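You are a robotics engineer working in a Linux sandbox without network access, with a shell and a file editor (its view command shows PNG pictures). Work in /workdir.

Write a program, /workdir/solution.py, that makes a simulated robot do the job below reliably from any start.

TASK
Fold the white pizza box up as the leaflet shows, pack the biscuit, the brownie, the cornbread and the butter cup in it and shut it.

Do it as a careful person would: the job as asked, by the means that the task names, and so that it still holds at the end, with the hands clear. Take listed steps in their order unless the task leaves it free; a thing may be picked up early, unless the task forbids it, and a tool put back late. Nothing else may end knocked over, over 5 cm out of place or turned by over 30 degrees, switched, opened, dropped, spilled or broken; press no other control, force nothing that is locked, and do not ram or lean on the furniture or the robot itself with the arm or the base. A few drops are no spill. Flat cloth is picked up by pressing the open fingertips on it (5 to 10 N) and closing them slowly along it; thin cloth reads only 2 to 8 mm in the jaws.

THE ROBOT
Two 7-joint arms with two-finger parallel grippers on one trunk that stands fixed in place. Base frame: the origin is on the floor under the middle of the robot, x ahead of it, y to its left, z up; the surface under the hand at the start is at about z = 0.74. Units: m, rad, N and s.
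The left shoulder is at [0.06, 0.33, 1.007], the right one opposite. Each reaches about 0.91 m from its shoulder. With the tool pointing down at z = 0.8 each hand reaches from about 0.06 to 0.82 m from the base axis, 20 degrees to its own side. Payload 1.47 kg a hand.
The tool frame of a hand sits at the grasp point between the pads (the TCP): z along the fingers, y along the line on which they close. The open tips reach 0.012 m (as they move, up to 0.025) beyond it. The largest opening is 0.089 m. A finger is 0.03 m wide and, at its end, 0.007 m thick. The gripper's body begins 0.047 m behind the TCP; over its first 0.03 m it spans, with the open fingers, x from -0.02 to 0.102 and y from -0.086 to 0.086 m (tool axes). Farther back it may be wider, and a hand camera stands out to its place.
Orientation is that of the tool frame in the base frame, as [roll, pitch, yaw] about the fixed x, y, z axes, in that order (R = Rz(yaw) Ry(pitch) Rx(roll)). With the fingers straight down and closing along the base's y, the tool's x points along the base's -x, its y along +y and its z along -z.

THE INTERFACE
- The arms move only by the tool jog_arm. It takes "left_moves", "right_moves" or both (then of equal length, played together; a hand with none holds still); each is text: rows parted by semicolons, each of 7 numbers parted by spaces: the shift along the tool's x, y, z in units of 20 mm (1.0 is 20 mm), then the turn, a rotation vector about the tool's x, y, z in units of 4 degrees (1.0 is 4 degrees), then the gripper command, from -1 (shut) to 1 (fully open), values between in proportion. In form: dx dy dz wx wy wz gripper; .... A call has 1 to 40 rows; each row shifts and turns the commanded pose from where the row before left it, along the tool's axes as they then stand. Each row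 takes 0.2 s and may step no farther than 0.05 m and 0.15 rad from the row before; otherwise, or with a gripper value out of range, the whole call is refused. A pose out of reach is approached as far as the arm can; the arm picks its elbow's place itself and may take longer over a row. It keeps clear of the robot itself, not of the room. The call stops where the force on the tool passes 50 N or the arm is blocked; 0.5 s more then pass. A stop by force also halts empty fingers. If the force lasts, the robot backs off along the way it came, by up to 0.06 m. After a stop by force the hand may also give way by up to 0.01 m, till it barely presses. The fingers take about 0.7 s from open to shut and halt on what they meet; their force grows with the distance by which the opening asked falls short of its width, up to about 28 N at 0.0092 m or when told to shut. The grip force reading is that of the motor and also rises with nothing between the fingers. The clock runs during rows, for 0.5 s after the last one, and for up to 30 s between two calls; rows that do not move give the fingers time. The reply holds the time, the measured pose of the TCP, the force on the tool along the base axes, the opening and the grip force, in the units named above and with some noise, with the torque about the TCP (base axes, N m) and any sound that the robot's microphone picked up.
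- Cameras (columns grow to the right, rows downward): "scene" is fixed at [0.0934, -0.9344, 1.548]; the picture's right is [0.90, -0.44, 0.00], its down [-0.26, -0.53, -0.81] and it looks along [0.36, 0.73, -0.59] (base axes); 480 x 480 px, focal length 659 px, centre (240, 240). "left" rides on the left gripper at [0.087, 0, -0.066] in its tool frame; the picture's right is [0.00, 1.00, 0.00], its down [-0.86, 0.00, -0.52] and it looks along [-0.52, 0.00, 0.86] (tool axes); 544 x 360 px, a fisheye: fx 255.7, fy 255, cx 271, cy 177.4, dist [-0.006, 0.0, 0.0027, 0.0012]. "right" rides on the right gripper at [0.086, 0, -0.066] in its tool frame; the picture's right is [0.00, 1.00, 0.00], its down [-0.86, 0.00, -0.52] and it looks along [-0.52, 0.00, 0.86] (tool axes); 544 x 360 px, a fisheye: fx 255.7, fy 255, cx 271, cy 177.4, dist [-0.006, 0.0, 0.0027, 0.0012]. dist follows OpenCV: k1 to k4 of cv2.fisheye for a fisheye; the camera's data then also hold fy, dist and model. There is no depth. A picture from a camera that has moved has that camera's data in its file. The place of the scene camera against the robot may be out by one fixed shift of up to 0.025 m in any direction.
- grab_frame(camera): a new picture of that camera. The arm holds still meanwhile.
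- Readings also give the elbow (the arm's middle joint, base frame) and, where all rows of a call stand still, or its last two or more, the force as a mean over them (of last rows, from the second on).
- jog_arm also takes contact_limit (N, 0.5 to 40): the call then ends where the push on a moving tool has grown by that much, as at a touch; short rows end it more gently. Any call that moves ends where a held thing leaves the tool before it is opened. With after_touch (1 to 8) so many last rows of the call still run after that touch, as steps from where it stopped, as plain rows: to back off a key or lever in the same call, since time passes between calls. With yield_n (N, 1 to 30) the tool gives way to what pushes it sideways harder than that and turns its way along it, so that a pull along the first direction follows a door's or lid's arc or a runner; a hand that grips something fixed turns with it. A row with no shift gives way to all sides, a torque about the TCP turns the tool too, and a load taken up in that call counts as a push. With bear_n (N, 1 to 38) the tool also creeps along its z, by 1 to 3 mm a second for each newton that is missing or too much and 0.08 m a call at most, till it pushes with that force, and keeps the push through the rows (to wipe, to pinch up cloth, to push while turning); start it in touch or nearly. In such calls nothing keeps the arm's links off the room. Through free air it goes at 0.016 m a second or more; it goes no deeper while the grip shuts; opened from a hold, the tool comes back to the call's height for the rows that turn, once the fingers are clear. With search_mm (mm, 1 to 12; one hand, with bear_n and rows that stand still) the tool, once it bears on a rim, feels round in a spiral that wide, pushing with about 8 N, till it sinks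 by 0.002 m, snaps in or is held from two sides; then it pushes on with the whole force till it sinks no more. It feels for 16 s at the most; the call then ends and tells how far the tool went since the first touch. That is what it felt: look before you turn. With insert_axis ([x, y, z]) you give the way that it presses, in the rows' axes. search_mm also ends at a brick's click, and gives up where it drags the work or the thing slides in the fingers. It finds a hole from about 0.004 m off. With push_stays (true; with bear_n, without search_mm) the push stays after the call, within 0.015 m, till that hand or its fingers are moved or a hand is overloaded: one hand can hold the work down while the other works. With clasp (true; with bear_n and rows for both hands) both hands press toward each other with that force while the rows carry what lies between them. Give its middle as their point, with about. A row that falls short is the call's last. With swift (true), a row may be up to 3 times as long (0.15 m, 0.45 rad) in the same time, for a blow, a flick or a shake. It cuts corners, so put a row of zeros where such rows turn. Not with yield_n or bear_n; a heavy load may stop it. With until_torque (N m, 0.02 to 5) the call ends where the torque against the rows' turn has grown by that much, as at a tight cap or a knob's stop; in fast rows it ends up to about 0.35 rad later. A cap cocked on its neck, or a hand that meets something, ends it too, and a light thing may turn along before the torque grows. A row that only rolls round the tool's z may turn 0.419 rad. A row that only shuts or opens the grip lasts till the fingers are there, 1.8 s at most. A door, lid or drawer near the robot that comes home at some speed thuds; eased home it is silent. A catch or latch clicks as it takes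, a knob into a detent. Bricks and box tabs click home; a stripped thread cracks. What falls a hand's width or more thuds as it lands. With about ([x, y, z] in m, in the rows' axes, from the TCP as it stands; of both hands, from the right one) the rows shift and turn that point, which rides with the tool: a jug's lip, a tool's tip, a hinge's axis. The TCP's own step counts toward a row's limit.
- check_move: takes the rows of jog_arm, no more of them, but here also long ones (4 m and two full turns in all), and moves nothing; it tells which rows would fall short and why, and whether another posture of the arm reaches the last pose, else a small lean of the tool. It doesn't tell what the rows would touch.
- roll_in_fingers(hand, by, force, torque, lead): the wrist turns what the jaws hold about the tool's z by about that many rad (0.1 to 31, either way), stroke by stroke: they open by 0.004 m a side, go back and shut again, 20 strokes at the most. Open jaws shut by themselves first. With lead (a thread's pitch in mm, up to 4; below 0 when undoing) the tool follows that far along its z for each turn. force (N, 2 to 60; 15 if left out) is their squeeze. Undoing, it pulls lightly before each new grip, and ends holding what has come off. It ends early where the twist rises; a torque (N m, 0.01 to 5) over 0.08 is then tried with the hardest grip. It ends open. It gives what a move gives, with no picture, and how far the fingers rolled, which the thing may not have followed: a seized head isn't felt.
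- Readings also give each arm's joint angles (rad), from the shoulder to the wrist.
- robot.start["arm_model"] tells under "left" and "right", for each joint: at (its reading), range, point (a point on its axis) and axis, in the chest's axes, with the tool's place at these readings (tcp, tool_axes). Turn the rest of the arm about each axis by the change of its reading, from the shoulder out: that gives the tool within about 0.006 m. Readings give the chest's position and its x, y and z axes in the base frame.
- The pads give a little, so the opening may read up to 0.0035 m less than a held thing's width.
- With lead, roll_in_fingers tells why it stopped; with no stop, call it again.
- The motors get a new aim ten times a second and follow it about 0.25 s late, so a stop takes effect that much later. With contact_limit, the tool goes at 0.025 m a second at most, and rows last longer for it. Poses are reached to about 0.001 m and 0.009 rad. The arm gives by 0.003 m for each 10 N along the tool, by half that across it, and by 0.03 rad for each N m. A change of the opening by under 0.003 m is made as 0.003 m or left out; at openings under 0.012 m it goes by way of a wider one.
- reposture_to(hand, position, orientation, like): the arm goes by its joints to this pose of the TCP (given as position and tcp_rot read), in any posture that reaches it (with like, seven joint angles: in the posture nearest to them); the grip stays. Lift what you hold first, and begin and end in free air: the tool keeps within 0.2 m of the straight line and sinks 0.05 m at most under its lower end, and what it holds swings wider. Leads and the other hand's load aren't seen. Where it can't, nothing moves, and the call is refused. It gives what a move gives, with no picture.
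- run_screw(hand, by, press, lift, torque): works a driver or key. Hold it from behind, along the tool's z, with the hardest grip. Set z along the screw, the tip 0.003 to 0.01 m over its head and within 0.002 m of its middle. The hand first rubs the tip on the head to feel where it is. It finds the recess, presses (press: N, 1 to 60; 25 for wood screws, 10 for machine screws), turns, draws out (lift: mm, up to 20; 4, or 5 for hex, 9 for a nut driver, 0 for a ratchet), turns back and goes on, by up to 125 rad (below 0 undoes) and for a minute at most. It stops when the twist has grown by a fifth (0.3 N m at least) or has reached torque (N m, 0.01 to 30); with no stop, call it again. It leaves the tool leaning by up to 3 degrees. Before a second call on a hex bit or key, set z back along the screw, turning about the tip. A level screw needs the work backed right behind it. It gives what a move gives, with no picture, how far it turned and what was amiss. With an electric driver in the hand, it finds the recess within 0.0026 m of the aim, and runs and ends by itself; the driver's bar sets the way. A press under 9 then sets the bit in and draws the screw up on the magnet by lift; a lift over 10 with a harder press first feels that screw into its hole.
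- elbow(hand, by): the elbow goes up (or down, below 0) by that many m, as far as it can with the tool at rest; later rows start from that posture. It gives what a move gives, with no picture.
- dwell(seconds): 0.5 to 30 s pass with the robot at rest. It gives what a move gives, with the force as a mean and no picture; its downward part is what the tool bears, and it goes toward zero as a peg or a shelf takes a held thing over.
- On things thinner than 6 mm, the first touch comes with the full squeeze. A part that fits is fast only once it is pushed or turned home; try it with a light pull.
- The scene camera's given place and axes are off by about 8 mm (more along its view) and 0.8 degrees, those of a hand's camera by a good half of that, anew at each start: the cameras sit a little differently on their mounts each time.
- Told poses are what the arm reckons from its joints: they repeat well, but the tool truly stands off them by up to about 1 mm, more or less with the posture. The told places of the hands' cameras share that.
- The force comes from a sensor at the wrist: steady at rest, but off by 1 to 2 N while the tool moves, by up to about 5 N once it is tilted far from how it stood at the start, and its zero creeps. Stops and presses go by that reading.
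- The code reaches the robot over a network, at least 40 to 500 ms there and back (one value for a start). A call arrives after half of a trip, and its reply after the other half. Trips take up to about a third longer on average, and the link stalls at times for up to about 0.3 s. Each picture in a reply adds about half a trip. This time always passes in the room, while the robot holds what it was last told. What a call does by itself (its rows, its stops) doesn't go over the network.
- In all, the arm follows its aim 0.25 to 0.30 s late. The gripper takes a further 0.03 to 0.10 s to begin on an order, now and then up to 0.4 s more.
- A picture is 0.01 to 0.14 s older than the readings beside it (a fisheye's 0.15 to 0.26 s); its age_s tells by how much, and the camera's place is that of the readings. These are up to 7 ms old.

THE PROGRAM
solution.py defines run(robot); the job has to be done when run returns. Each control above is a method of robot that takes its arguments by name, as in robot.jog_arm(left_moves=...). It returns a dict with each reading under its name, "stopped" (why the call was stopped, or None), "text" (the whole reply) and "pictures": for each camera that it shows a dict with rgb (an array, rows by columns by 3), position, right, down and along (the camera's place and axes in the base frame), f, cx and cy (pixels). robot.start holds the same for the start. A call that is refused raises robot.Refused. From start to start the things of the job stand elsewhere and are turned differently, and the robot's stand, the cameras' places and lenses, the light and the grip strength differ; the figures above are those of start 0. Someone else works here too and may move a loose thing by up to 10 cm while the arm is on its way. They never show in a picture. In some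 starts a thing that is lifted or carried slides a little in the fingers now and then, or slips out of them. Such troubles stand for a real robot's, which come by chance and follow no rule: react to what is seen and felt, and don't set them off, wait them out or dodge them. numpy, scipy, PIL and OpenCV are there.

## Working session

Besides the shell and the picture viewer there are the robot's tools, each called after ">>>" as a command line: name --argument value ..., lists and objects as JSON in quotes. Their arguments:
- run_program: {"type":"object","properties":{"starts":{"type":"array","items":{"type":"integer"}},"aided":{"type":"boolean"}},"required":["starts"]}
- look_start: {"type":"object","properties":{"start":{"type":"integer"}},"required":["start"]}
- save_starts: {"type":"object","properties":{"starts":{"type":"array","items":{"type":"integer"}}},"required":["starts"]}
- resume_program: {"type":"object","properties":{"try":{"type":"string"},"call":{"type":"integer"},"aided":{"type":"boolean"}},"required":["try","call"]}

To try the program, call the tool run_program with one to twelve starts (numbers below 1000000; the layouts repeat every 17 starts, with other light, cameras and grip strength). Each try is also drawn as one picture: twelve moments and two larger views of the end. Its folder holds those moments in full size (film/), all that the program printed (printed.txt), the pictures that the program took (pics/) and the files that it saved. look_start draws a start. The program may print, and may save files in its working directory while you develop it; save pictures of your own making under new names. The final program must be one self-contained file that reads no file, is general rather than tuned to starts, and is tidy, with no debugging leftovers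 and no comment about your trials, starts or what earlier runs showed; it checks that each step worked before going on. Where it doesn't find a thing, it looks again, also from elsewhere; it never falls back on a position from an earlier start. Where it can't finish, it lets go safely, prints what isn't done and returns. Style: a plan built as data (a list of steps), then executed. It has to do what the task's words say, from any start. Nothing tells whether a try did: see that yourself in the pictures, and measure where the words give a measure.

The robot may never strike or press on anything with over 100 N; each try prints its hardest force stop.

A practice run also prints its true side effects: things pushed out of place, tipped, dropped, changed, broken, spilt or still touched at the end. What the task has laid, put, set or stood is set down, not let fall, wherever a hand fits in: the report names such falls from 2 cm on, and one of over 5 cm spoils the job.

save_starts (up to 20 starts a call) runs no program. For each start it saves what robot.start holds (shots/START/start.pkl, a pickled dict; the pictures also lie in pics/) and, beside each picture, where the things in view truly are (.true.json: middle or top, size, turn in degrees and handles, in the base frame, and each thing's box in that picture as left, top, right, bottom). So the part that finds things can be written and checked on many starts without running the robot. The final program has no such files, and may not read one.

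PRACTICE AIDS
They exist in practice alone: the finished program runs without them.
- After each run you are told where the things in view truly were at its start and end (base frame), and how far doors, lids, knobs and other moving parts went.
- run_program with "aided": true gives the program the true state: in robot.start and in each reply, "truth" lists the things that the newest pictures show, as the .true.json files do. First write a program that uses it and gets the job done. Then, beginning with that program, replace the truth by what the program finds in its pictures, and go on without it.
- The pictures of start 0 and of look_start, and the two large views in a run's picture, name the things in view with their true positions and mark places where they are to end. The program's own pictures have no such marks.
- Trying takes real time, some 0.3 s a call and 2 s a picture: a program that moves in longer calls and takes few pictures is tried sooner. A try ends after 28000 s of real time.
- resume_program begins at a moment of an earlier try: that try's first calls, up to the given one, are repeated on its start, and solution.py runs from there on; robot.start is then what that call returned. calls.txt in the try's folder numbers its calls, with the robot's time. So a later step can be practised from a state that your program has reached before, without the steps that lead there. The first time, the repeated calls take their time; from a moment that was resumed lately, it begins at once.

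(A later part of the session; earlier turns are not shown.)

View /workdir/tmp/a.png

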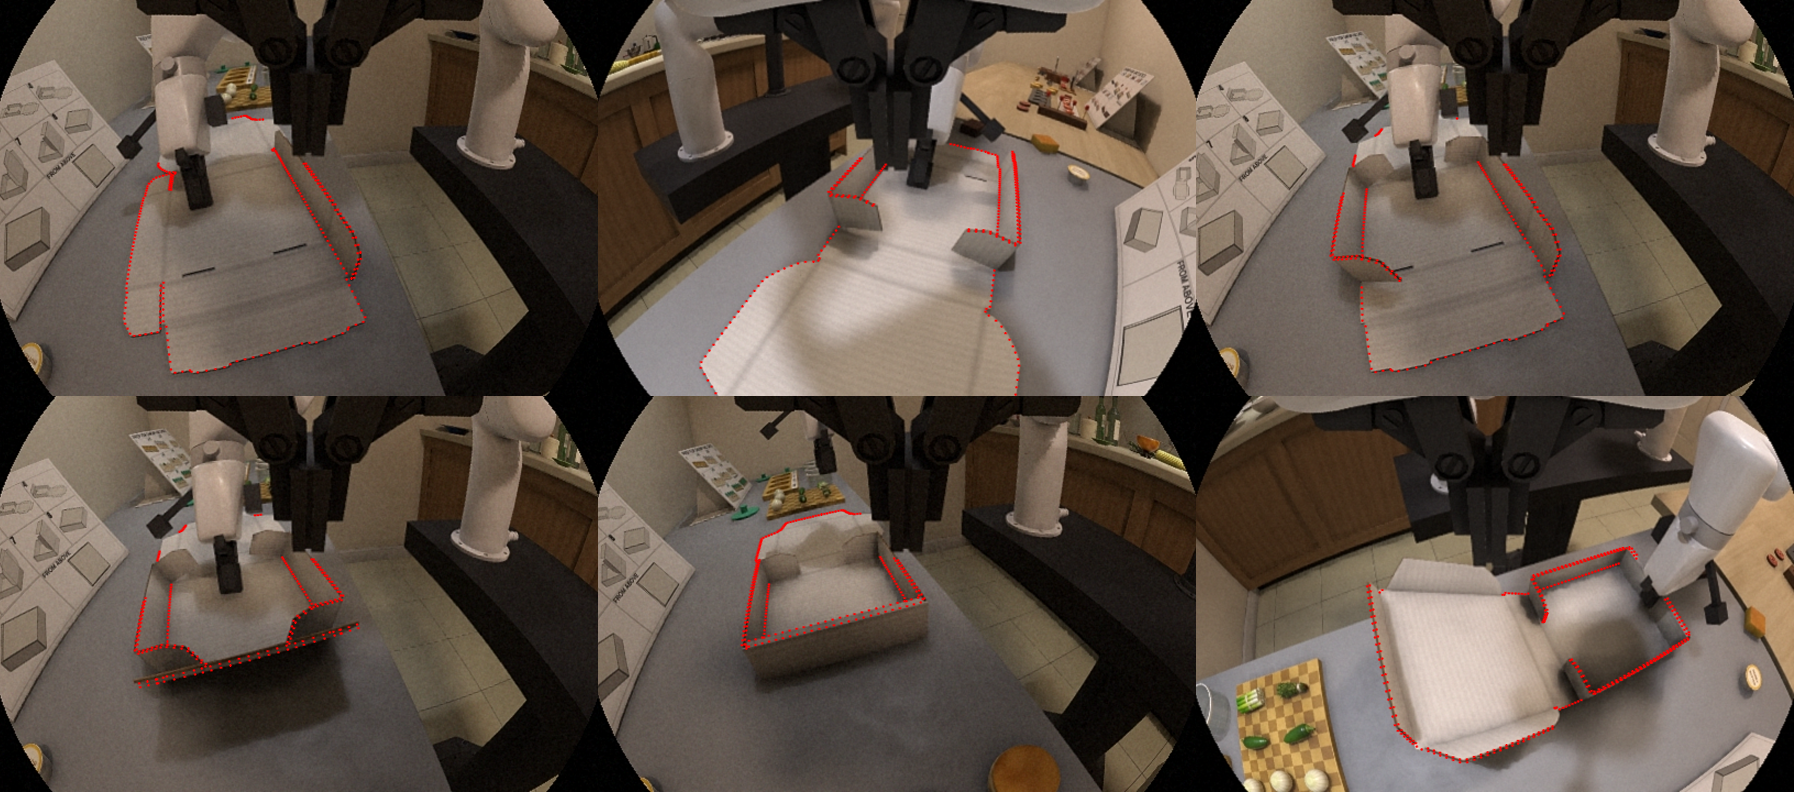

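```bash
cd /workdir && ls && wc -l src/*.py dev/*.py && cat mk.sh lg.sh && cat src/a_head.py src/b_box.py
```

```text
dev
lg.sh
mk.sh
pics
runs
shots
solution.py
src
start0
tmp
    94 src/a_head.py
   138 src/b_box.py
    89 src/c2_things.py
   163 src/c_see.py
   331 src/d_arm.py
   353 src/e_tray.py
   350 src/f_lid.py
    72 dev/devrun.py
    18 dev/e1.py
    16 dev/e2.py
    28 dev/e3.py
    21 dev/e4.py
    24 dev/e5.py
    25 dev/e6.py
     8 dev/e7.py
    14 dev/e8.py
    80 dev/fake.py
    23 dev/fake2.py
    12 dev/lay2.py
    11 dev/layouts.py
    34 dev/lib0.py
   159 dev/lib1.py
    33 dev/off.py
    15 dev/show.py
   173 dev/st.py
   173 dev/st_v1.py
    23 dev/vis.py
  2480 total
# usage: sh mk.sh [LAST] [run:step ...]
cd /workdir; cat src/*.py dev/devrun.py > tmp/all.py; cat src/a_head.py src/b_box.py src/c_see.py src/c2_things.py src/d_arm.py src/e_tray.py src/f_lid.py $(ls src/g_*.py 2>/dev/null) dev/devrun.py > solution.py; echo "LAST=${1:-99}" >> solution.py; [ $# -gt 0 ] && shift
python3 - "$@" <<'P'
import sys,pickle,zlib,base64
S=[]
for a in sys.argv[1:]:
    r,i=a.split(':'); st=pickle.load(open(f'runs/{r}/states.pkl','rb'))[int(i)]; S.append((int(i),st)); print(r,'call',st['call'])
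if S: open('solution.py','a').write('RESUME=%r\n'%base64.b64encode(zlib.compress(pickle.dumps(S))))
P
# usage: sh lg.sh n [from-step] [exclude-regex]
cd /workdir; for d in $(ls -d runs/*|tail -${1:-1}); do echo == $d; sed -n "/^#${2:-[0-9]*} /,\$p" $d/log.txt | grep -Ev "${3:-^push|^walk|!! LT[0-9]*\$}" | sed -E 's/^(#[0-9]+) .* call/\1 call/'; done
"""Fold the pizza box up, pack the four foods in it and shut it.

Lengths are in mm, angles in degrees and forces in N. Most places are given in the box's own frame:
the origin lies on the table under the middle of the box's floor, x runs from the near side wall to
the far one, y from the back wall to the front wall and z up.
"""
import re
from typing import Callable, NamedTuple, Optional

import cv2
import numpy as np
from scipy.ndimage import map_coordinates
from scipy.optimize import least_squares
from scipy.spatial import cKDTree
from scipy.spatial.transform import Rotation

X, Y, Z = np.eye(3)
NEAR, FAR = -1, 1
BACK, FRONT = -1, 1
TABLE = 740.0


class Failed(Exception):
    """A step did not have the effect that it should have."""


# ---------------------------------------------------------------------------------------- geometry

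def first(items):
    return items[0]


def cos(angle):
    return np.cos(np.radians(angle))


def sin(angle):
    return np.sin(np.radians(angle))


def heading(vector):
    return np.degrees(np.arctan2(vector[1], vector[0]))


def wrap(angle, period=360):
    return (angle + period / 2) % period - period / 2


def unit(vector):
    return vector / np.linalg.norm(vector, axis=-1, keepdims=True)


def dot(vectors, others):
    return (vectors * others).sum(-1)


def point(x, y, z):
    return np.array([x, y, z], float)


def rot(axis, angle):
    return Rotation.from_rotvec(axis * np.radians(angle)).as_matrix()


def placed(points, place):
    """Points of a thing in the base frame, for one place (x, y, yaw) on the table or for many."""
    x, y, yaw = np.moveaxis(np.asarray(place, float), -1, 0)[..., None]
    u, v, z = np.moveaxis(points, -1, 0)
    parts = x + u * cos(yaw) - v * sin(yaw), y + u * sin(yaw) + v * cos(yaw), TABLE + z
    return np.stack(np.broadcast_arrays(*parts), -1)


def local(points, place):
    """Points of the base frame in the frame of a thing at this place."""
    return (points - point(place[0], place[1], TABLE)) @ rot(Z, place[2])


def grid(middle, reach, step):
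    """Places round a middle one, so far out and so finely spaced in x, y and yaw."""
    axes = [m + s * np.arange(-(r // s), r // s + 1) for m, r, s in zip(middle, reach, step)]
    return np.stack(np.meshgrid(*axes), -1).reshape(-1, 3)


def lattice(low, high, spacing):
    """Points that fill the block between two corners."""
    axes = [np.linspace(a, b, int(np.ceil(abs(b - a) / spacing)) + 1) for a, b in zip(low, high)]
    return np.stack(np.meshgrid(*axes), -1).reshape(-1, 3)


def circle(radius, z):
    angles = np.arange(0, 360, 10)
    return np.column_stack([radius * cos(angles), radius * sin(angles), np.full(len(angles), z)])


# ----------------------------------------------------------------------------------------- the box

HALF_CARD = 1.4
HALF_WIDTH, HALF_DEPTH, WALL = 91.0, 96.5, 48.0
LID_HALF_WIDTH, LID_LENGTH = 87.0, 183.5


class Panel:
    """One convex piece of the flat blank, creased to its parent."""

    def __init__(self, parent, outward, corners):
        corners = np.array([(u, v, HALF_CARD) for u, v in corners])
        self.corners = corners[np.argsort(heading((corners - corners.mean(0)).T))]
        self.sides = np.roll(self.corners, -1, 0) - self.corners
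        self.parent = parent
        self.axis = np.cross(outward, Z)
        self.pivot = corners[np.argmin(corners @ outward)]
        counts = np.round(np.linalg.norm(self.sides, axis=1) / 7).astype(int)
        self.along = np.repeat(unit(self.sides), counts, 0)
        self.outward = np.cross(self.along, Z)
        self.rim = np.array([corner + side * (i + 0.5) / count
                             for corner, side, count in zip(self.corners, self.sides, counts)
                             for i in range(count)])
        face = lattice(corners.min(0), corners.max(0), 9)
        self.face = np.vstack([self.rim, face[self.covers(face)]])

    def covers(self, points):
        return (np.cross(self.sides, points[:, None] - self.corners)[..., 2] > 0).all(1)


def cut_blank():
    def across(parent, outward, *corners):
        return Panel(parent, outward, [(side * u, v) for u, v in corners for side in (NEAR, FAR)])

    panels = {
        "floor": across(None, Y, (91.5, -96.5), (91.5, 96.5)),
        "front": across("floor", Y, (91.5, 96.5), (91.5, 145)),
        "ledge": across("front", Y, (88.5, 145), (88.5, 152)),
        "inner": across("ledge", Y, (88, 152), (86, 196.7)),
        "back": across("floor", -Y, (91.5, -96.5), (91.5, -145)),
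        "lid": across("back", -Y, (87.5, -145), (87.5, -328)),
        "flap": across("lid", -Y, (82, -328), (70.5, -367)),
    }
    wall = (91.5, -93), (139, -93), (139, 93), (91.5, 93)
    wing = (87.5, -150), (103, -158), (117, -176.5), (126.5, -194.5), (126.5, -305.5), (87.5, -320.5)
    tab = (32, 196.7), (69, 196.7), (66, 199.7), (35, 199.7)
    for side in NEAR, FAR:
        panels["side", side] = Panel("floor", side * X, np.multiply(wall, (side, 1)))
        panels["wing", side] = Panel("lid", side * X, np.multiply(wing, (side, 1)))
        panels["tab", side] = Panel("inner", Y, np.multiply(tab, (side, 1)))
        for end, length in (BACK, 148.7), (FRONT, 152.6):
            ear = (94.7, 93), (137.2, 93), (137.2, length - 19), (127, length), (94.7, length)
            panels["ear", side, end] = Panel(("side", side), end * Y, np.multiply(ear, (side, end)))
    return panels


BLANK = cut_blank()


def panel_frames(folds):
    """For each panel the turn and shift that take it from the flat blank to where it is folded."""
    frames = {None: (np.eye(3), np.zeros(3))}
    for name, panel in BLANK.items():
        turn, shift = frames[panel.parent]
        fold = rot(panel.axis, folds.get(name, 0))
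        frames[name] = turn @ fold, shift + turn @ (panel.pivot - fold @ panel.pivot)
        yield (panel, *frames[name])


def box_surface(folds):
    return np.vstack([panel.face @ turn.T + shift for panel, turn, shift in panel_frames(folds)])


def box_rims(folds):
    """Points on the rims of both faces of every panel, and the ways along, out of and off each."""
    rims = []
    for panel, turn, shift in panel_frames(folds):
        for normal in Z, -Z:
            parts = panel.rim + HALF_CARD * normal, panel.along, panel.outward, normal
            rims.append(np.stack(np.broadcast_arrays(*parts)) @ turn.T)
            rims[-1][0] += shift
    return np.concatenate(rims, 1)


def name_creases():
    """For each rim point the crease that it lies on, or None where the card is cut."""
    creases = []
    for name, panel in BLANK.items():
        found = [None] * len(panel.rim)
        for other_name, other in BLANK.items():
            for i in np.flatnonzero(other.covers(panel.rim + panel.outward)):
                found[i] = name if other_name == panel.parent else other_name
        creases += 2 * found
    return creases


RIM_CREASES = name_creases()
RIM_IS_CUT = np.array([name is None for name in RIM_CREASES])


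def behind_card(points, eye, folds):
    hidden = np.zeros(len(points), bool)
    for panel, turn, shift in panel_frames(folds):
        start, rays = (eye - shift) @ turn, (points - eye) @ turn
        share = (HALF_CARD - start[2]) / rays[:, 2]
        hidden |= (share > 0) & (share < 1) & panel.covers(start + rays * share[:, None])
    return hidden


# --------------------------------------------------------------------------------------- the hands

def tip_length(opening):
    """How far the fingertips stand beyond the TCP; they swing on an arc."""
    return np.sqrt(55.0 ** 2 - (opening / 2 - 9) ** 2) - 30.04


def hand_blocks(opening):
    """Corners of the body, camera, wrist, fingers and knuckles, from the fingertips in tool axes."""
    half, knuckle = opening / 2, 49 + 0.42 * opening
    blocks = [((-32, -52, -71), (32, 52, -170)), ((70, -20, -73), (102, 20, -110)),
              ((-62, -20, -105), (85, 20, -150)), ((-48, -48, -175), (48, 48, -300))]
    for side in -1, 1:
        blocks += [((-15, side * half, 0), (15, side * (half + 7), -10)),
                   ((-15, side * half, -10), (15, side * (half + 13), -55)),
                   ((-15, side * half, -58), (15, side * knuckle, -80))]
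    return np.array(blocks, float)


def hand_points(opening):
    return np.vstack([lattice(low, high, max(abs(high - low).min() / 2, 13))
                      for low, high in hand_blocks(opening)])


def behind_hand(points, eye, tip, turn, opening):
    start, rays = (eye - tip) @ turn, (points - eye) @ turn
    shares = (hand_blocks(opening) - start) / rays[:, None, None]
    enter, leave = shares.min(2).max(2), shares.max(2).min(2)
    return ((0 < enter) & (enter < np.minimum(leave, 1))).any(1)
```

```bash
cd /workdir && cat src/c_see.py
```

```text
# ------------------------------------------------------------------------------------------ seeing

MOUNT_SPREAD = np.array([4, 4, 7, 0.45, 0.45, 0.45, 1])


class View:
    """One picture of a hand's camera.

    mount tells how the camera truly sits: its shift, its turn and by how many pixels bright things
    bleed over their edges.
    """

    def __init__(self, picture, mount, hands):
        self.picture, self.mount, self.hands = picture, mount, hands
        axes = np.column_stack([picture[name] for name in ("right", "down", "along")])
        self.axes = Rotation.from_matrix(axes).as_matrix()
        self.eye = 1000 * np.array(picture["position"])
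        rgb = cv2.GaussianBlur(np.asarray(picture["rgb"], np.float32), (0, 0), 0.7)
        self.light = np.log(rgb[..., :2].mean(2) + 12)
        tints = -np.diff(np.log(rgb + 8))
        self.tints = tints - np.percentile(tints[(rgb.min(2) > 40) & (rgb.max(2) < 250)], 15, axis=0)

    def project(self, points):
        lens = self.picture
        points = (points - self.eye) @ self.axes - self.mount[:3]
        turn = Rotation.from_rotvec(np.radians(self.mount[3:6])).as_matrix()
        x, y, z = np.moveaxis(points @ turn, -1, 0)
        radius = np.hypot(x, y) + 1e-9
        angle = np.arctan2(radius, z)
        scale = angle * np.polyval([*lens["dist"][::-1], 1], angle ** 2) / radius
        return np.stack([lens["cx"] + lens["f"] * x * scale, lens["cy"] + lens["fy"] * y * scale], -1)

    def light_at(self, pixels, order=0):
        return map_coordinates(self.light, [pixels[..., 1], pixels[..., 0]], order=order, cval=np.nan)

    def shows(self, points):
        """Which of these points lie in the picture and behind neither hand."""
        pixels = self.project(points)
        radius = np.linalg.norm(pixels - [self.picture["cx"], self.picture["cy"]], axis=1)
        hidden = np.any([behind_hand(points, self.eye, *hand) for hand in self.hands], 0)
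        return np.isfinite(self.light_at(pixels)) & (radius < 0.49 * self.light.shape[1]) & ~hidden

    def tint_at(self, pixels):
        """How much redder and yellower than the grey table these pixels are."""
        rows, columns = np.clip(np.round(pixels[:, ::-1]), 0, np.subtract(self.light.shape, 1)).T
        return self.tints[rows.astype(int), columns.astype(int)]

    def contrast(self, inside, outside):
        """From -1 to 1, how clearly each inside point is brighter than its outside one."""
        step = self.light_at(self.project(inside)) - self.light_at(self.project(outside))
        return np.nan_to_num(np.tanh(step / 0.15))

    def find_steps(self, points, along, off, reach):
        """The steps from bright to dark near these edge points: if found, where, and their normals."""
        pixels = self.project(points)
        normals = unit(self.project(points + along) - pixels)[:, ::-1] * [1, -1]
        normals *= np.sign(((self.project(points + off) - pixels) * normals).sum(1, keepdims=True))
        offsets = np.arange(-reach - 0.75, reach + 0.76, 0.25)
        light = np.exp(self.light_at(pixels[:, None] + normals[:, None] * offsets[:, None], 1))
        steps = np.nan_to_num((light[:, :-6] - light[:, 6:]) / light.mean(1, keepdims=True))
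        offsets, top = offsets[3:-3], steps.max(1)
        peak = offsets[steps.argmax(1)]
        weights = np.maximum(steps - 0.6 * top[:, None], 1e-9) * (abs(offsets - peak[:, None]) < 2)
        middle = weights @ offsets / weights.sum(1)
        return (top > 0.05) & (abs(peak) < reach), pixels + normals * middle[:, None], normals


def search(edges, places):
    """The place at which the edges (view, bright points, dark points) show best, and their sum."""
    scores = np.concatenate([
        sum(view.contrast(placed(bright, some), placed(dark, some)).sum(1) for view, bright, dark in edges)
        for some in np.array_split(places, len(places) // 4000 + 1)])
    return places[scores.argmax()], scores.max()


class Box:
    """What is known of the box: its place on the table and the angle of each crease."""

    def __init__(self):
        self.place = np.zeros(3)
        self.folds = {}

    def edges_in(self, view):
        """The rim points at which the view should step from bright to dark, and the way to dark.

        Faces that look up are brighter than what surrounds them, and cut edges are dark stripes.
        """
        points, along, outward, normal = box_rims(self.folds)
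        eye = local(view.eye, self.place)
        across = unit(np.cross(eye - points, along))
        scale = view.picture["f"] / np.linalg.norm(eye - points, axis=1)
        bent = np.array([self.folds.get(name, 0) > 60 for name in RIM_CREASES])
        bright = (normal[:, 2] > 0.7) & (dot(normal, unit(eye - points)) > 0.3) & (RIM_IS_CUT | bent)
        stripe = (RIM_IS_CUT & (points[:, 2] > 5) & (dot(outward, eye - points) > 0)
                  & (2 * HALF_CARD * abs(dot(normal, across)) * scale > 1.2))
        toward_dark = np.where(bright[:, None], outward, -normal)
        probes = points + 0.5 * normal + np.where(bright[:, None], -3, 1) * outward
        chosen = np.flatnonzero((bright | stripe) & ~behind_card(probes, eye, self.folds)
                                & view.shows(placed(points, self.place)))
        return chosen, (across * np.sign(dot(across, toward_dark))[:, None])[chosen]

    def search_flat(self, views, middle, reach):
        """Search widely for the outline of the panels that still lie on the table."""
        points, _, outward, normal = box_rims(self.folds)
        lying = (normal[:, 2] > 0.99) & (points[:, 2] < 8)
        lying &= ~behind_card(points + 12 * outward - 5 * Z, 1e4 * Z, self.folds)
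        points, outward = points[lying][::3], outward[lying][::3]
        for step, gap in ((12, 12, 3), 11), ((4, 4, 1), 5):
            edges = [(view, points - gap * outward, points + gap * outward) for view in views]
            middle, reach = search(edges, grid(middle, reach, step))[0], (20, 20, 5)
        self.place = middle

    def search(self, views, reach, gap):
        """Search round the present place for all edges, and tell how well they show."""
        points = box_rims(self.folds)[0]
        edges = [(view, points[chosen] - gap * off, points[chosen] + gap * off)
                 for view in views for chosen, off in [self.edges_in(view)]]
        self.place, score = search(edges, grid(self.place, reach, (gap, gap, gap / 2)))
        return score

    def search_fold(self, views, name, angles):
        def score(angle):
            self.folds[name] = angle
            return self.search(views, (0, 0, 0), 3)

        self.folds[name] = max(angles, key=score)

    def fit(self, views, mounts=()):
        """Fit the place, the folds and these camera mounts to the edges in the views.

        Returns how many edge points agree with the pictures, and how many should be seen.
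        """
        creases = list(self.folds)
        guess = np.concatenate([self.place, list(self.folds.values()), *mounts])
        spread = np.concatenate([[4, 4, 2], [3] * len(creases), *[MOUNT_SPREAD for _ in mounts]])

        def misses(change, matches):
            values = guess + change * spread
            self.place = values[:3]
            self.folds.update(zip(creases, values[3:]))
            for mount, part in zip(mounts, values[3 + len(creases):].reshape(-1, 7)):
                mount[:] = part
            points = placed(box_rims(self.folds)[0], self.place)
            return np.concatenate([0.5 * change, *[
                dot(view.project(points[chosen]) - pixels, normals) + view.mount[6]
                for view, chosen, pixels, normals in matches]])

        change = np.zeros(len(guess))
        for reach in 7, 4, 2:
            points, along = box_rims(self.folds)[:2]
            matches, expected, turn = [], 0, rot(Z, self.place[2]).T
            for view in views:
                chosen, off = self.edges_in(view)
                found, pixels, normals = view.find_steps(
                    placed(points[chosen], self.place), along[chosen] @ turn, off @ turn, reach)
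                matches.append((view, chosen[found], pixels[found], normals[found]))
                expected += len(chosen)
            change = least_squares(misses, change, args=(matches,), loss="cauchy",
                                   f_scale=reach / 4, ftol=1e-4).x
            left = misses(change, matches)[len(change):]
        return int((abs(left) < 1.2).sum()), expected
```

```bash
cd /workdir && cat src/d_arm.py
```

```text
# ---------------------------------------------------------------------------------------- the arms

JOINT_STIFFNESS = np.array([900, 800, 700, 750, 350, 350, 300])
FULL_OPENING = 88.8
WRIST_RANGE = 250, 622


class Pose(NamedTuple):
    """A hand's pose in the box's frame; a turn or opening that is left out stays as it is.

    tip is the point midway between the fingertips, push the force that they should exert there.
    """
    tip: np.ndarray
    turn: Optional[np.ndarray] = None
    opening: Optional[float] = None
    push: Optional[np.ndarray] = None

    def moved(self, shift):
        return self._replace(tip=self.tip + shift)


def down(azimuth, lean=0, toward=0):
    """Fingers down with the camera out at this azimuth, and the wrist leaning toward another."""
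    return rot(rot(Z, toward) @ Y, lean) @ rot(Z, azimuth) @ np.diag([1.0, -1, -1])


class Arm:
    """One arm: where it was last sent, what it feels and how to move it."""

    def __init__(self, rig, name, side):
        self.rig, self.name, self.side = rig, name, side
        self.model = rig.readings["arm_model"][name]
        self.shoulder = point(60, 330 * side, 1007)
        self.mount = np.zeros(7)
        self.opening = min(self.width, FULL_OPENING)
        self.pressing = self.pinching = self.load = None
        self.settle()

    def reading(self, name):
        return np.array(self.rig.readings[f"{self.name}_{name}"], float)

    @property
    def width(self):
        return 1000 * self.reading("gripper_width")

    @property
    def force(self):
        return self.reading("wrist_force") @ self.rig.axes

    @property
    def measured(self):
        turn = Rotation.from_euler("xyz", self.reading("tcp_rot")).as_matrix()
        return 1000 * self.reading("position"), turn

    def pose_of(self, position, turn):
        tip = local(position + turn[:, 2] * tip_length(self.opening), self.rig.box.place)
        return Pose(tip, self.rig.axes.T @ turn, self.opening)

    @property
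    def pose(self):
        return self.pose_of(*self.sent)

    @property
    def tip(self):
        """Where the fingertips are measured to be."""
        return self.pose_of(*self.measured).tip

    @property
    def parked(self):
        return self.rig.upright(point(430, 400 * self.side, TABLE + 270), 0)

    def settle(self):
        """Count further moves from the measured pose."""
        self.sent = self.measured
        self.aim = self.sent[1]

    def bearing(self, tip):
        """How far this place is from the shoulder's axis, and in which direction."""
        way = (tip - local(self.shoulder, self.rig.box.place))[:2]
        return np.linalg.norm(way), heading(way)

    def strain(self, pose, place):
        """By how much this pose is out of the wrist's easy range, with the box at this place or these."""
        ends = placed(pose.tip - np.outer([269, 270], pose.turn[:, 2]), place)
        way, axis = self.shoulder - ends[..., 0, :], ends[..., 1, :] - ends[..., 0, :]
        along = (way * axis).sum(-1)
        stretch = np.hypot(along, np.sqrt((way * way).sum(-1) - along ** 2) - 76)
        return abs(stretch - np.clip(stretch, *WRIST_RANGE))

    def within_reach(self, pose):
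        """This pose, drawn toward the shoulder as far as the arm needs it."""
        inward = -rot(Z, self.bearing(pose.tip)[1]) @ X
        return min((pose.moved(way * inward) for way in range(0, 160, 10)),
                   key=lambda nearer: self.strain(nearer, self.rig.box.place))

    def give(self, push):
        """The shift and turn (base frame) by which the aim must lead the hand to push so hard."""
        model = self.model
        turn, shift, pivots, axes = np.eye(3), np.zeros(3), [], []
        for pivot, axis, angle in zip(np.array(model["point"]), unit(np.array(model["axis"])),
                                      self.reading("joint angles") - model["at"]):
            pivots.append(turn @ pivot + shift)
            axes.append(turn @ axis)
            joint = rot(axis, np.degrees(angle))
            turn, shift = turn @ joint, shift + turn @ (pivot - joint @ pivot)
        tip = model["tcp"] + np.array(model["tool_axes"][2]) * tip_length(self.opening) / 1000
        levers = np.cross(axes, turn @ tip + shift - pivots)
        angles = levers @ self.rig.axes @ push / JOINT_STIFFNESS
        return 1000 * angles @ levers, Rotation.from_rotvec(angles @ axes).as_matrix()

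    def rows(self, way, step=30, swing=7.5, count=None):
        """The TCP's poses and the openings, row by row, along these poses."""
        (position, turn), opening, rows = self.sent, self.opening, []
        for pose in way:
            self.aim = self.aim if pose.turn is None else self.rig.axes @ pose.turn
            opening = opening if pose.opening is None else pose.opening
            lead, tilt = (0, np.eye(3)) if pose.push is None else self.give(pose.push)
            new_turn = tilt @ self.aim
            tip = placed(pose.tip, self.rig.box.place)[0] + lead
            shift = tip - new_turn[:, 2] * tip_length(opening) - position
            spin = Rotation.from_matrix(turn.T @ new_turn).as_rotvec()
            parts = count or int(max(np.linalg.norm(shift) / step,
                                     np.degrees(np.linalg.norm(spin)) / swing)) + 1
            rows += [(position + shift * k, turn @ Rotation.from_rotvec(spin * k).as_matrix(), opening)
                     for k in np.arange(1, parts + 1) / parts]
            position, turn = position + shift, new_turn
        return rows

    def words(self, rows):
        lines = []
        for position, turn, self.opening in rows:
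            shift = (position - self.sent[0]) @ self.sent[1]
            spin = np.degrees(Rotation.from_matrix(self.sent[1].T @ turn).as_rotvec())
            numbers = *shift / 20, *spin / 4, 2 * self.opening / FULL_OPENING - 1
            lines.append(" ".join(f"{number:.5f}" for number in numbers))
            self.sent = position, turn
        return ";".join(lines)

    def move(self, *way, step=30, swing=7.5, **options):
        return self.rig.play({self: self.rows(way, step, swing)}, **options)

    def stay(self, rows, **options):
        return self.rig.play({self: [(*self.sent, self.opening)] * rows}, **options)

    def touches(self, pose, limit=4, step=5):
        """Feel toward this pose, and tell whether something was met."""
        return bool(self.move(pose, step=step, contact_limit=limit)["stopped"])

    def ease_to(self, pose):
        if self.touches(pose):
            raise Failed(f"the {self.name} hand met something on its way")

    def travel(self, pose, height):
        """Rise to this height, cross over with the wrist turning the way it can, and come down."""
        now = self.pose
        ends = []
        for tip, turn, *_ in now, pose:
            axis = np.cross(turn[:, 2], Z) + 1e-12
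            lean = unit(axis) * np.arccos(np.clip(-turn[2, 2], -1, 1))
            outward = self.bearing(tip - 250 * turn[:, 2])[1]
            azimuth = heading(Rotation.from_rotvec(-lean).apply(turn[:, 0]))
            ends.append([*tip[:2], max(tip[2], height), *lean, outward + wrap(azimuth - outward)])
        way = [Pose(row[:3], Rotation.from_rotvec(row[3:6]).as_matrix() @ down(row[6]), pose.opening)
               for row in np.linspace(*ends, 5)]
        self.move(way[0]._replace(opening=None), *way[1:], pose)
        self.settle()

    def unwind(self, pose):
        """Go to this pose by the joints, into the posture with the elbow up and the wrist untwisted."""
        position, turn, _ = self.rows([pose])[-1]
        outward = heading(position - self.shoulder)
        roll = wrap(heading(turn[:, 0]) - outward)
        like = np.radians([-self.side * outward, 0, 0, 110, 0, 70, self.side * roll])
        self.rig.call("reposture_to", hand=self.name, position=list(position / 1000), like=list(like),
                      orientation=list(Rotation.from_matrix(turn).as_euler("xyz")))
        self.settle()

    def look(self):
        reply = self.rig.call("grab_frame", camera=self.name)
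        hands = [(position + turn[:, 2] * tip_length(arm.width), turn, arm.width)
                 for arm in self.rig.arms for position, turn in [arm.measured]]
        return View(reply["pictures"][self.name], self.mount, hands)

    def press(self, poses, height):
        """Hold the box down on the table with the shut fingertips, in the easiest of these poses."""
        if self.pressing is poses:
            return
        pose = min(poses, key=lambda pose: self.strain(pose, self.rig.box.place))
        self.release()
        self.travel(pose.moved(30 * Z), height)
        if not self.touches(pose.moved(-4 * Z), 3, 3) or self.tip[2] > 18:
            raise Failed("the floor of the box was not where it was seen")
        self.pressing = poses
        way = unit(self.give(-Z)[0] * [0.65, 0.65, 1]) @ self.sent[1]
        self.stay(10, bear_n=28, push_stays=True, insert_axis=list(way))

    def pinch(self, name, thickest=5):
        """Shut the jaws on the card that stands between them."""
        tip = self.pose.tip
        self.pinching = name
        self.move(Pose(tip, opening=thickest + 9))
        self.move(*[Pose(tip, opening=0)] * 4)
        if not 1.2 < self.width < thickest:
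            raise Failed(f"the {name} is not between the fingers")

    def lost_load(self):
        """Whether the food that was gripped is now neither felt nor seen between the fingers."""
        if not self.load or self.reading("grasp_force") > 0.5:
            return False
        food, pose = self.load
        view = self.look()
        top = (0.85 * food.top - [0, 0, pose.tip[2] + 2]) @ down(0) + [0, 0, tip_length(self.opening)]
        tints = view.tint_at(view.project(top @ self.measured[1].T + self.measured[0]))
        if self.reading("grasp_force") < 0.5 and np.mean(tints @ food.edge_tint > 0.45) < 0.3:
            self.load = None
        return not self.load

    def set_down(self, pose):
        """Carry the food to this pose, stand it there and draw the fingers back."""
        self.travel(pose.moved(10 * Z), pose.tip[2] + 68)
        if self.lost_load():
            raise Failed("the food slipped out of the fingers")
        self.move(pose, step=2.5)
        self.load = None
        opened = pose._replace(opening=self.opening + 9)
        self.move(opened, opened, opened)
        self.move(opened.moved(-25 * pose.turn[:, 2]), step=8)

    def release(self):
        """Put back what the hand carries, or stop pressing or pinching, and draw the fingers back."""
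        if self.load:
            self.set_down(self.load[1])
        if self.pressing:
            self.pressing = None
            self.settle()
            relief = self.give(max(self.force[2], 0) * Z)[0] @ self.rig.axes * [0.65, 0.65, 1]
            self.move(Pose(self.tip + relief), Pose(self.tip + relief + 15 * Z), step=4)
            self.settle()
        if self.pinching:
            self.pinching = None
            opened = self.pose._replace(opening=30)
            self.move(opened, opened)
            self.move(opened.moved(-55 * opened.turn[:, 2]), step=20)


class Rig:
    """The robot with its two arms, and what it knows of the things on the table."""

    def __init__(self, robot):
        self.robot = robot
        self.readings = dict(robot.start)
        self.box = Box()
        self.first_place = self.fixtures = self.free_spots = None
        self.foods = {}
        self.left, self.right = self.arms = Arm(self, "left", 1), Arm(self, "right", -1)

    @property
    def axes(self):
        return rot(Z, self.box.place[2])

    def upright(self, spot, azimuth):
        """The pose of shut fingers that point down, from a spot and an azimuth in the base frame."""
        return Pose(local(spot, self.box.place), self.axes.T @ down(azimuth), 0)

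    def call(self, control, **arguments):
        try:
            reply = getattr(self.robot, control)(**arguments)
        except self.robot.Refused as refusal:
            for arm in self.arms:
                arm.settle()
            raise Failed(f"{control} was refused: {refusal}") from refusal
        self.readings.update(reply)
        return reply

    def wait(self, seconds):
        self.call("dwell", seconds=seconds)

    def play(self, rows, **options):
        """Play the rows of one arm or of both. Card that springs off a finger does not end them."""
        done, total = 0, min(len(some) for some in rows.values())
        while done < total:
            moves = {f"{arm.name}_moves": arm.words(some[done:done + 40]) for arm, some in rows.items()}
            reply = self.call("jog_arm", **moves, **options)
            short = "out of reach" in reply["text"]
            if not (reply["stopped"] or short):
                done += 40
                continue
            left_tool = "left the tool" in reply["text"]
            if left_tool and not any(arm.lost_load() for arm in rows):
                for arm in rows:
                    arm.sent = arm.measured
                done += int(re.search(r"in row (\d+)", reply["text"])[1]) - 1
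                continue
            for arm in rows:
                arm.settle()
            if short or left_tool or "contact_limit" not in options:
                raise Failed(f"a move fell short: {reply['stopped'] or 'out of reach'}")
            break
        return reply

    def move_both(self, left_way, right_way, count):
        self.play({self.left: self.left.rows(left_way, count=count),
                   self.right: self.right.rows(right_way, count=count)})

    def locate(self, *arms, loose=()):
        """Find the box anew from where these hands are; the loose creases may be at any angle."""
        box, views = self.box, [arm.look() for arm in arms]
        place, folds = box.place, box.folds
        for reach in (0, 0, 0), (28, 28, 10), (108, 108, 30):
            box.place, box.folds = place, dict(folds)
            box.search(views, reach, 4)
            box.search(views, (8, 8, 3), 2)
            for name in loose:
                box.search_fold(views, name, range(0, 110, 2))
            count, expected = box.fit(views)
            LOG(self, views, place, folds, count / (expected + 1), count)
            if count > max(0.5 * expected, 50):
                return
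        box.place, box.folds = place, folds
        raise Failed("the box is not to be seen")

    def obstacles(self, without=None, box=False):
        """The leaflet, the clutter, the foods and, if asked for, the box as a tree of points."""
        parts = [placed(food.top * [1, 1, k], place) for food in FOODS for k in (0.1, 1)
                 for place in [self.foods[food.name]] if food is not without]
        if box:
            points = box_surface(self.box.folds)
            parts.append(placed(points[points[:, 2] > 5], self.box.place))
        return cKDTree(np.vstack([self.fixtures, *parts]))
```

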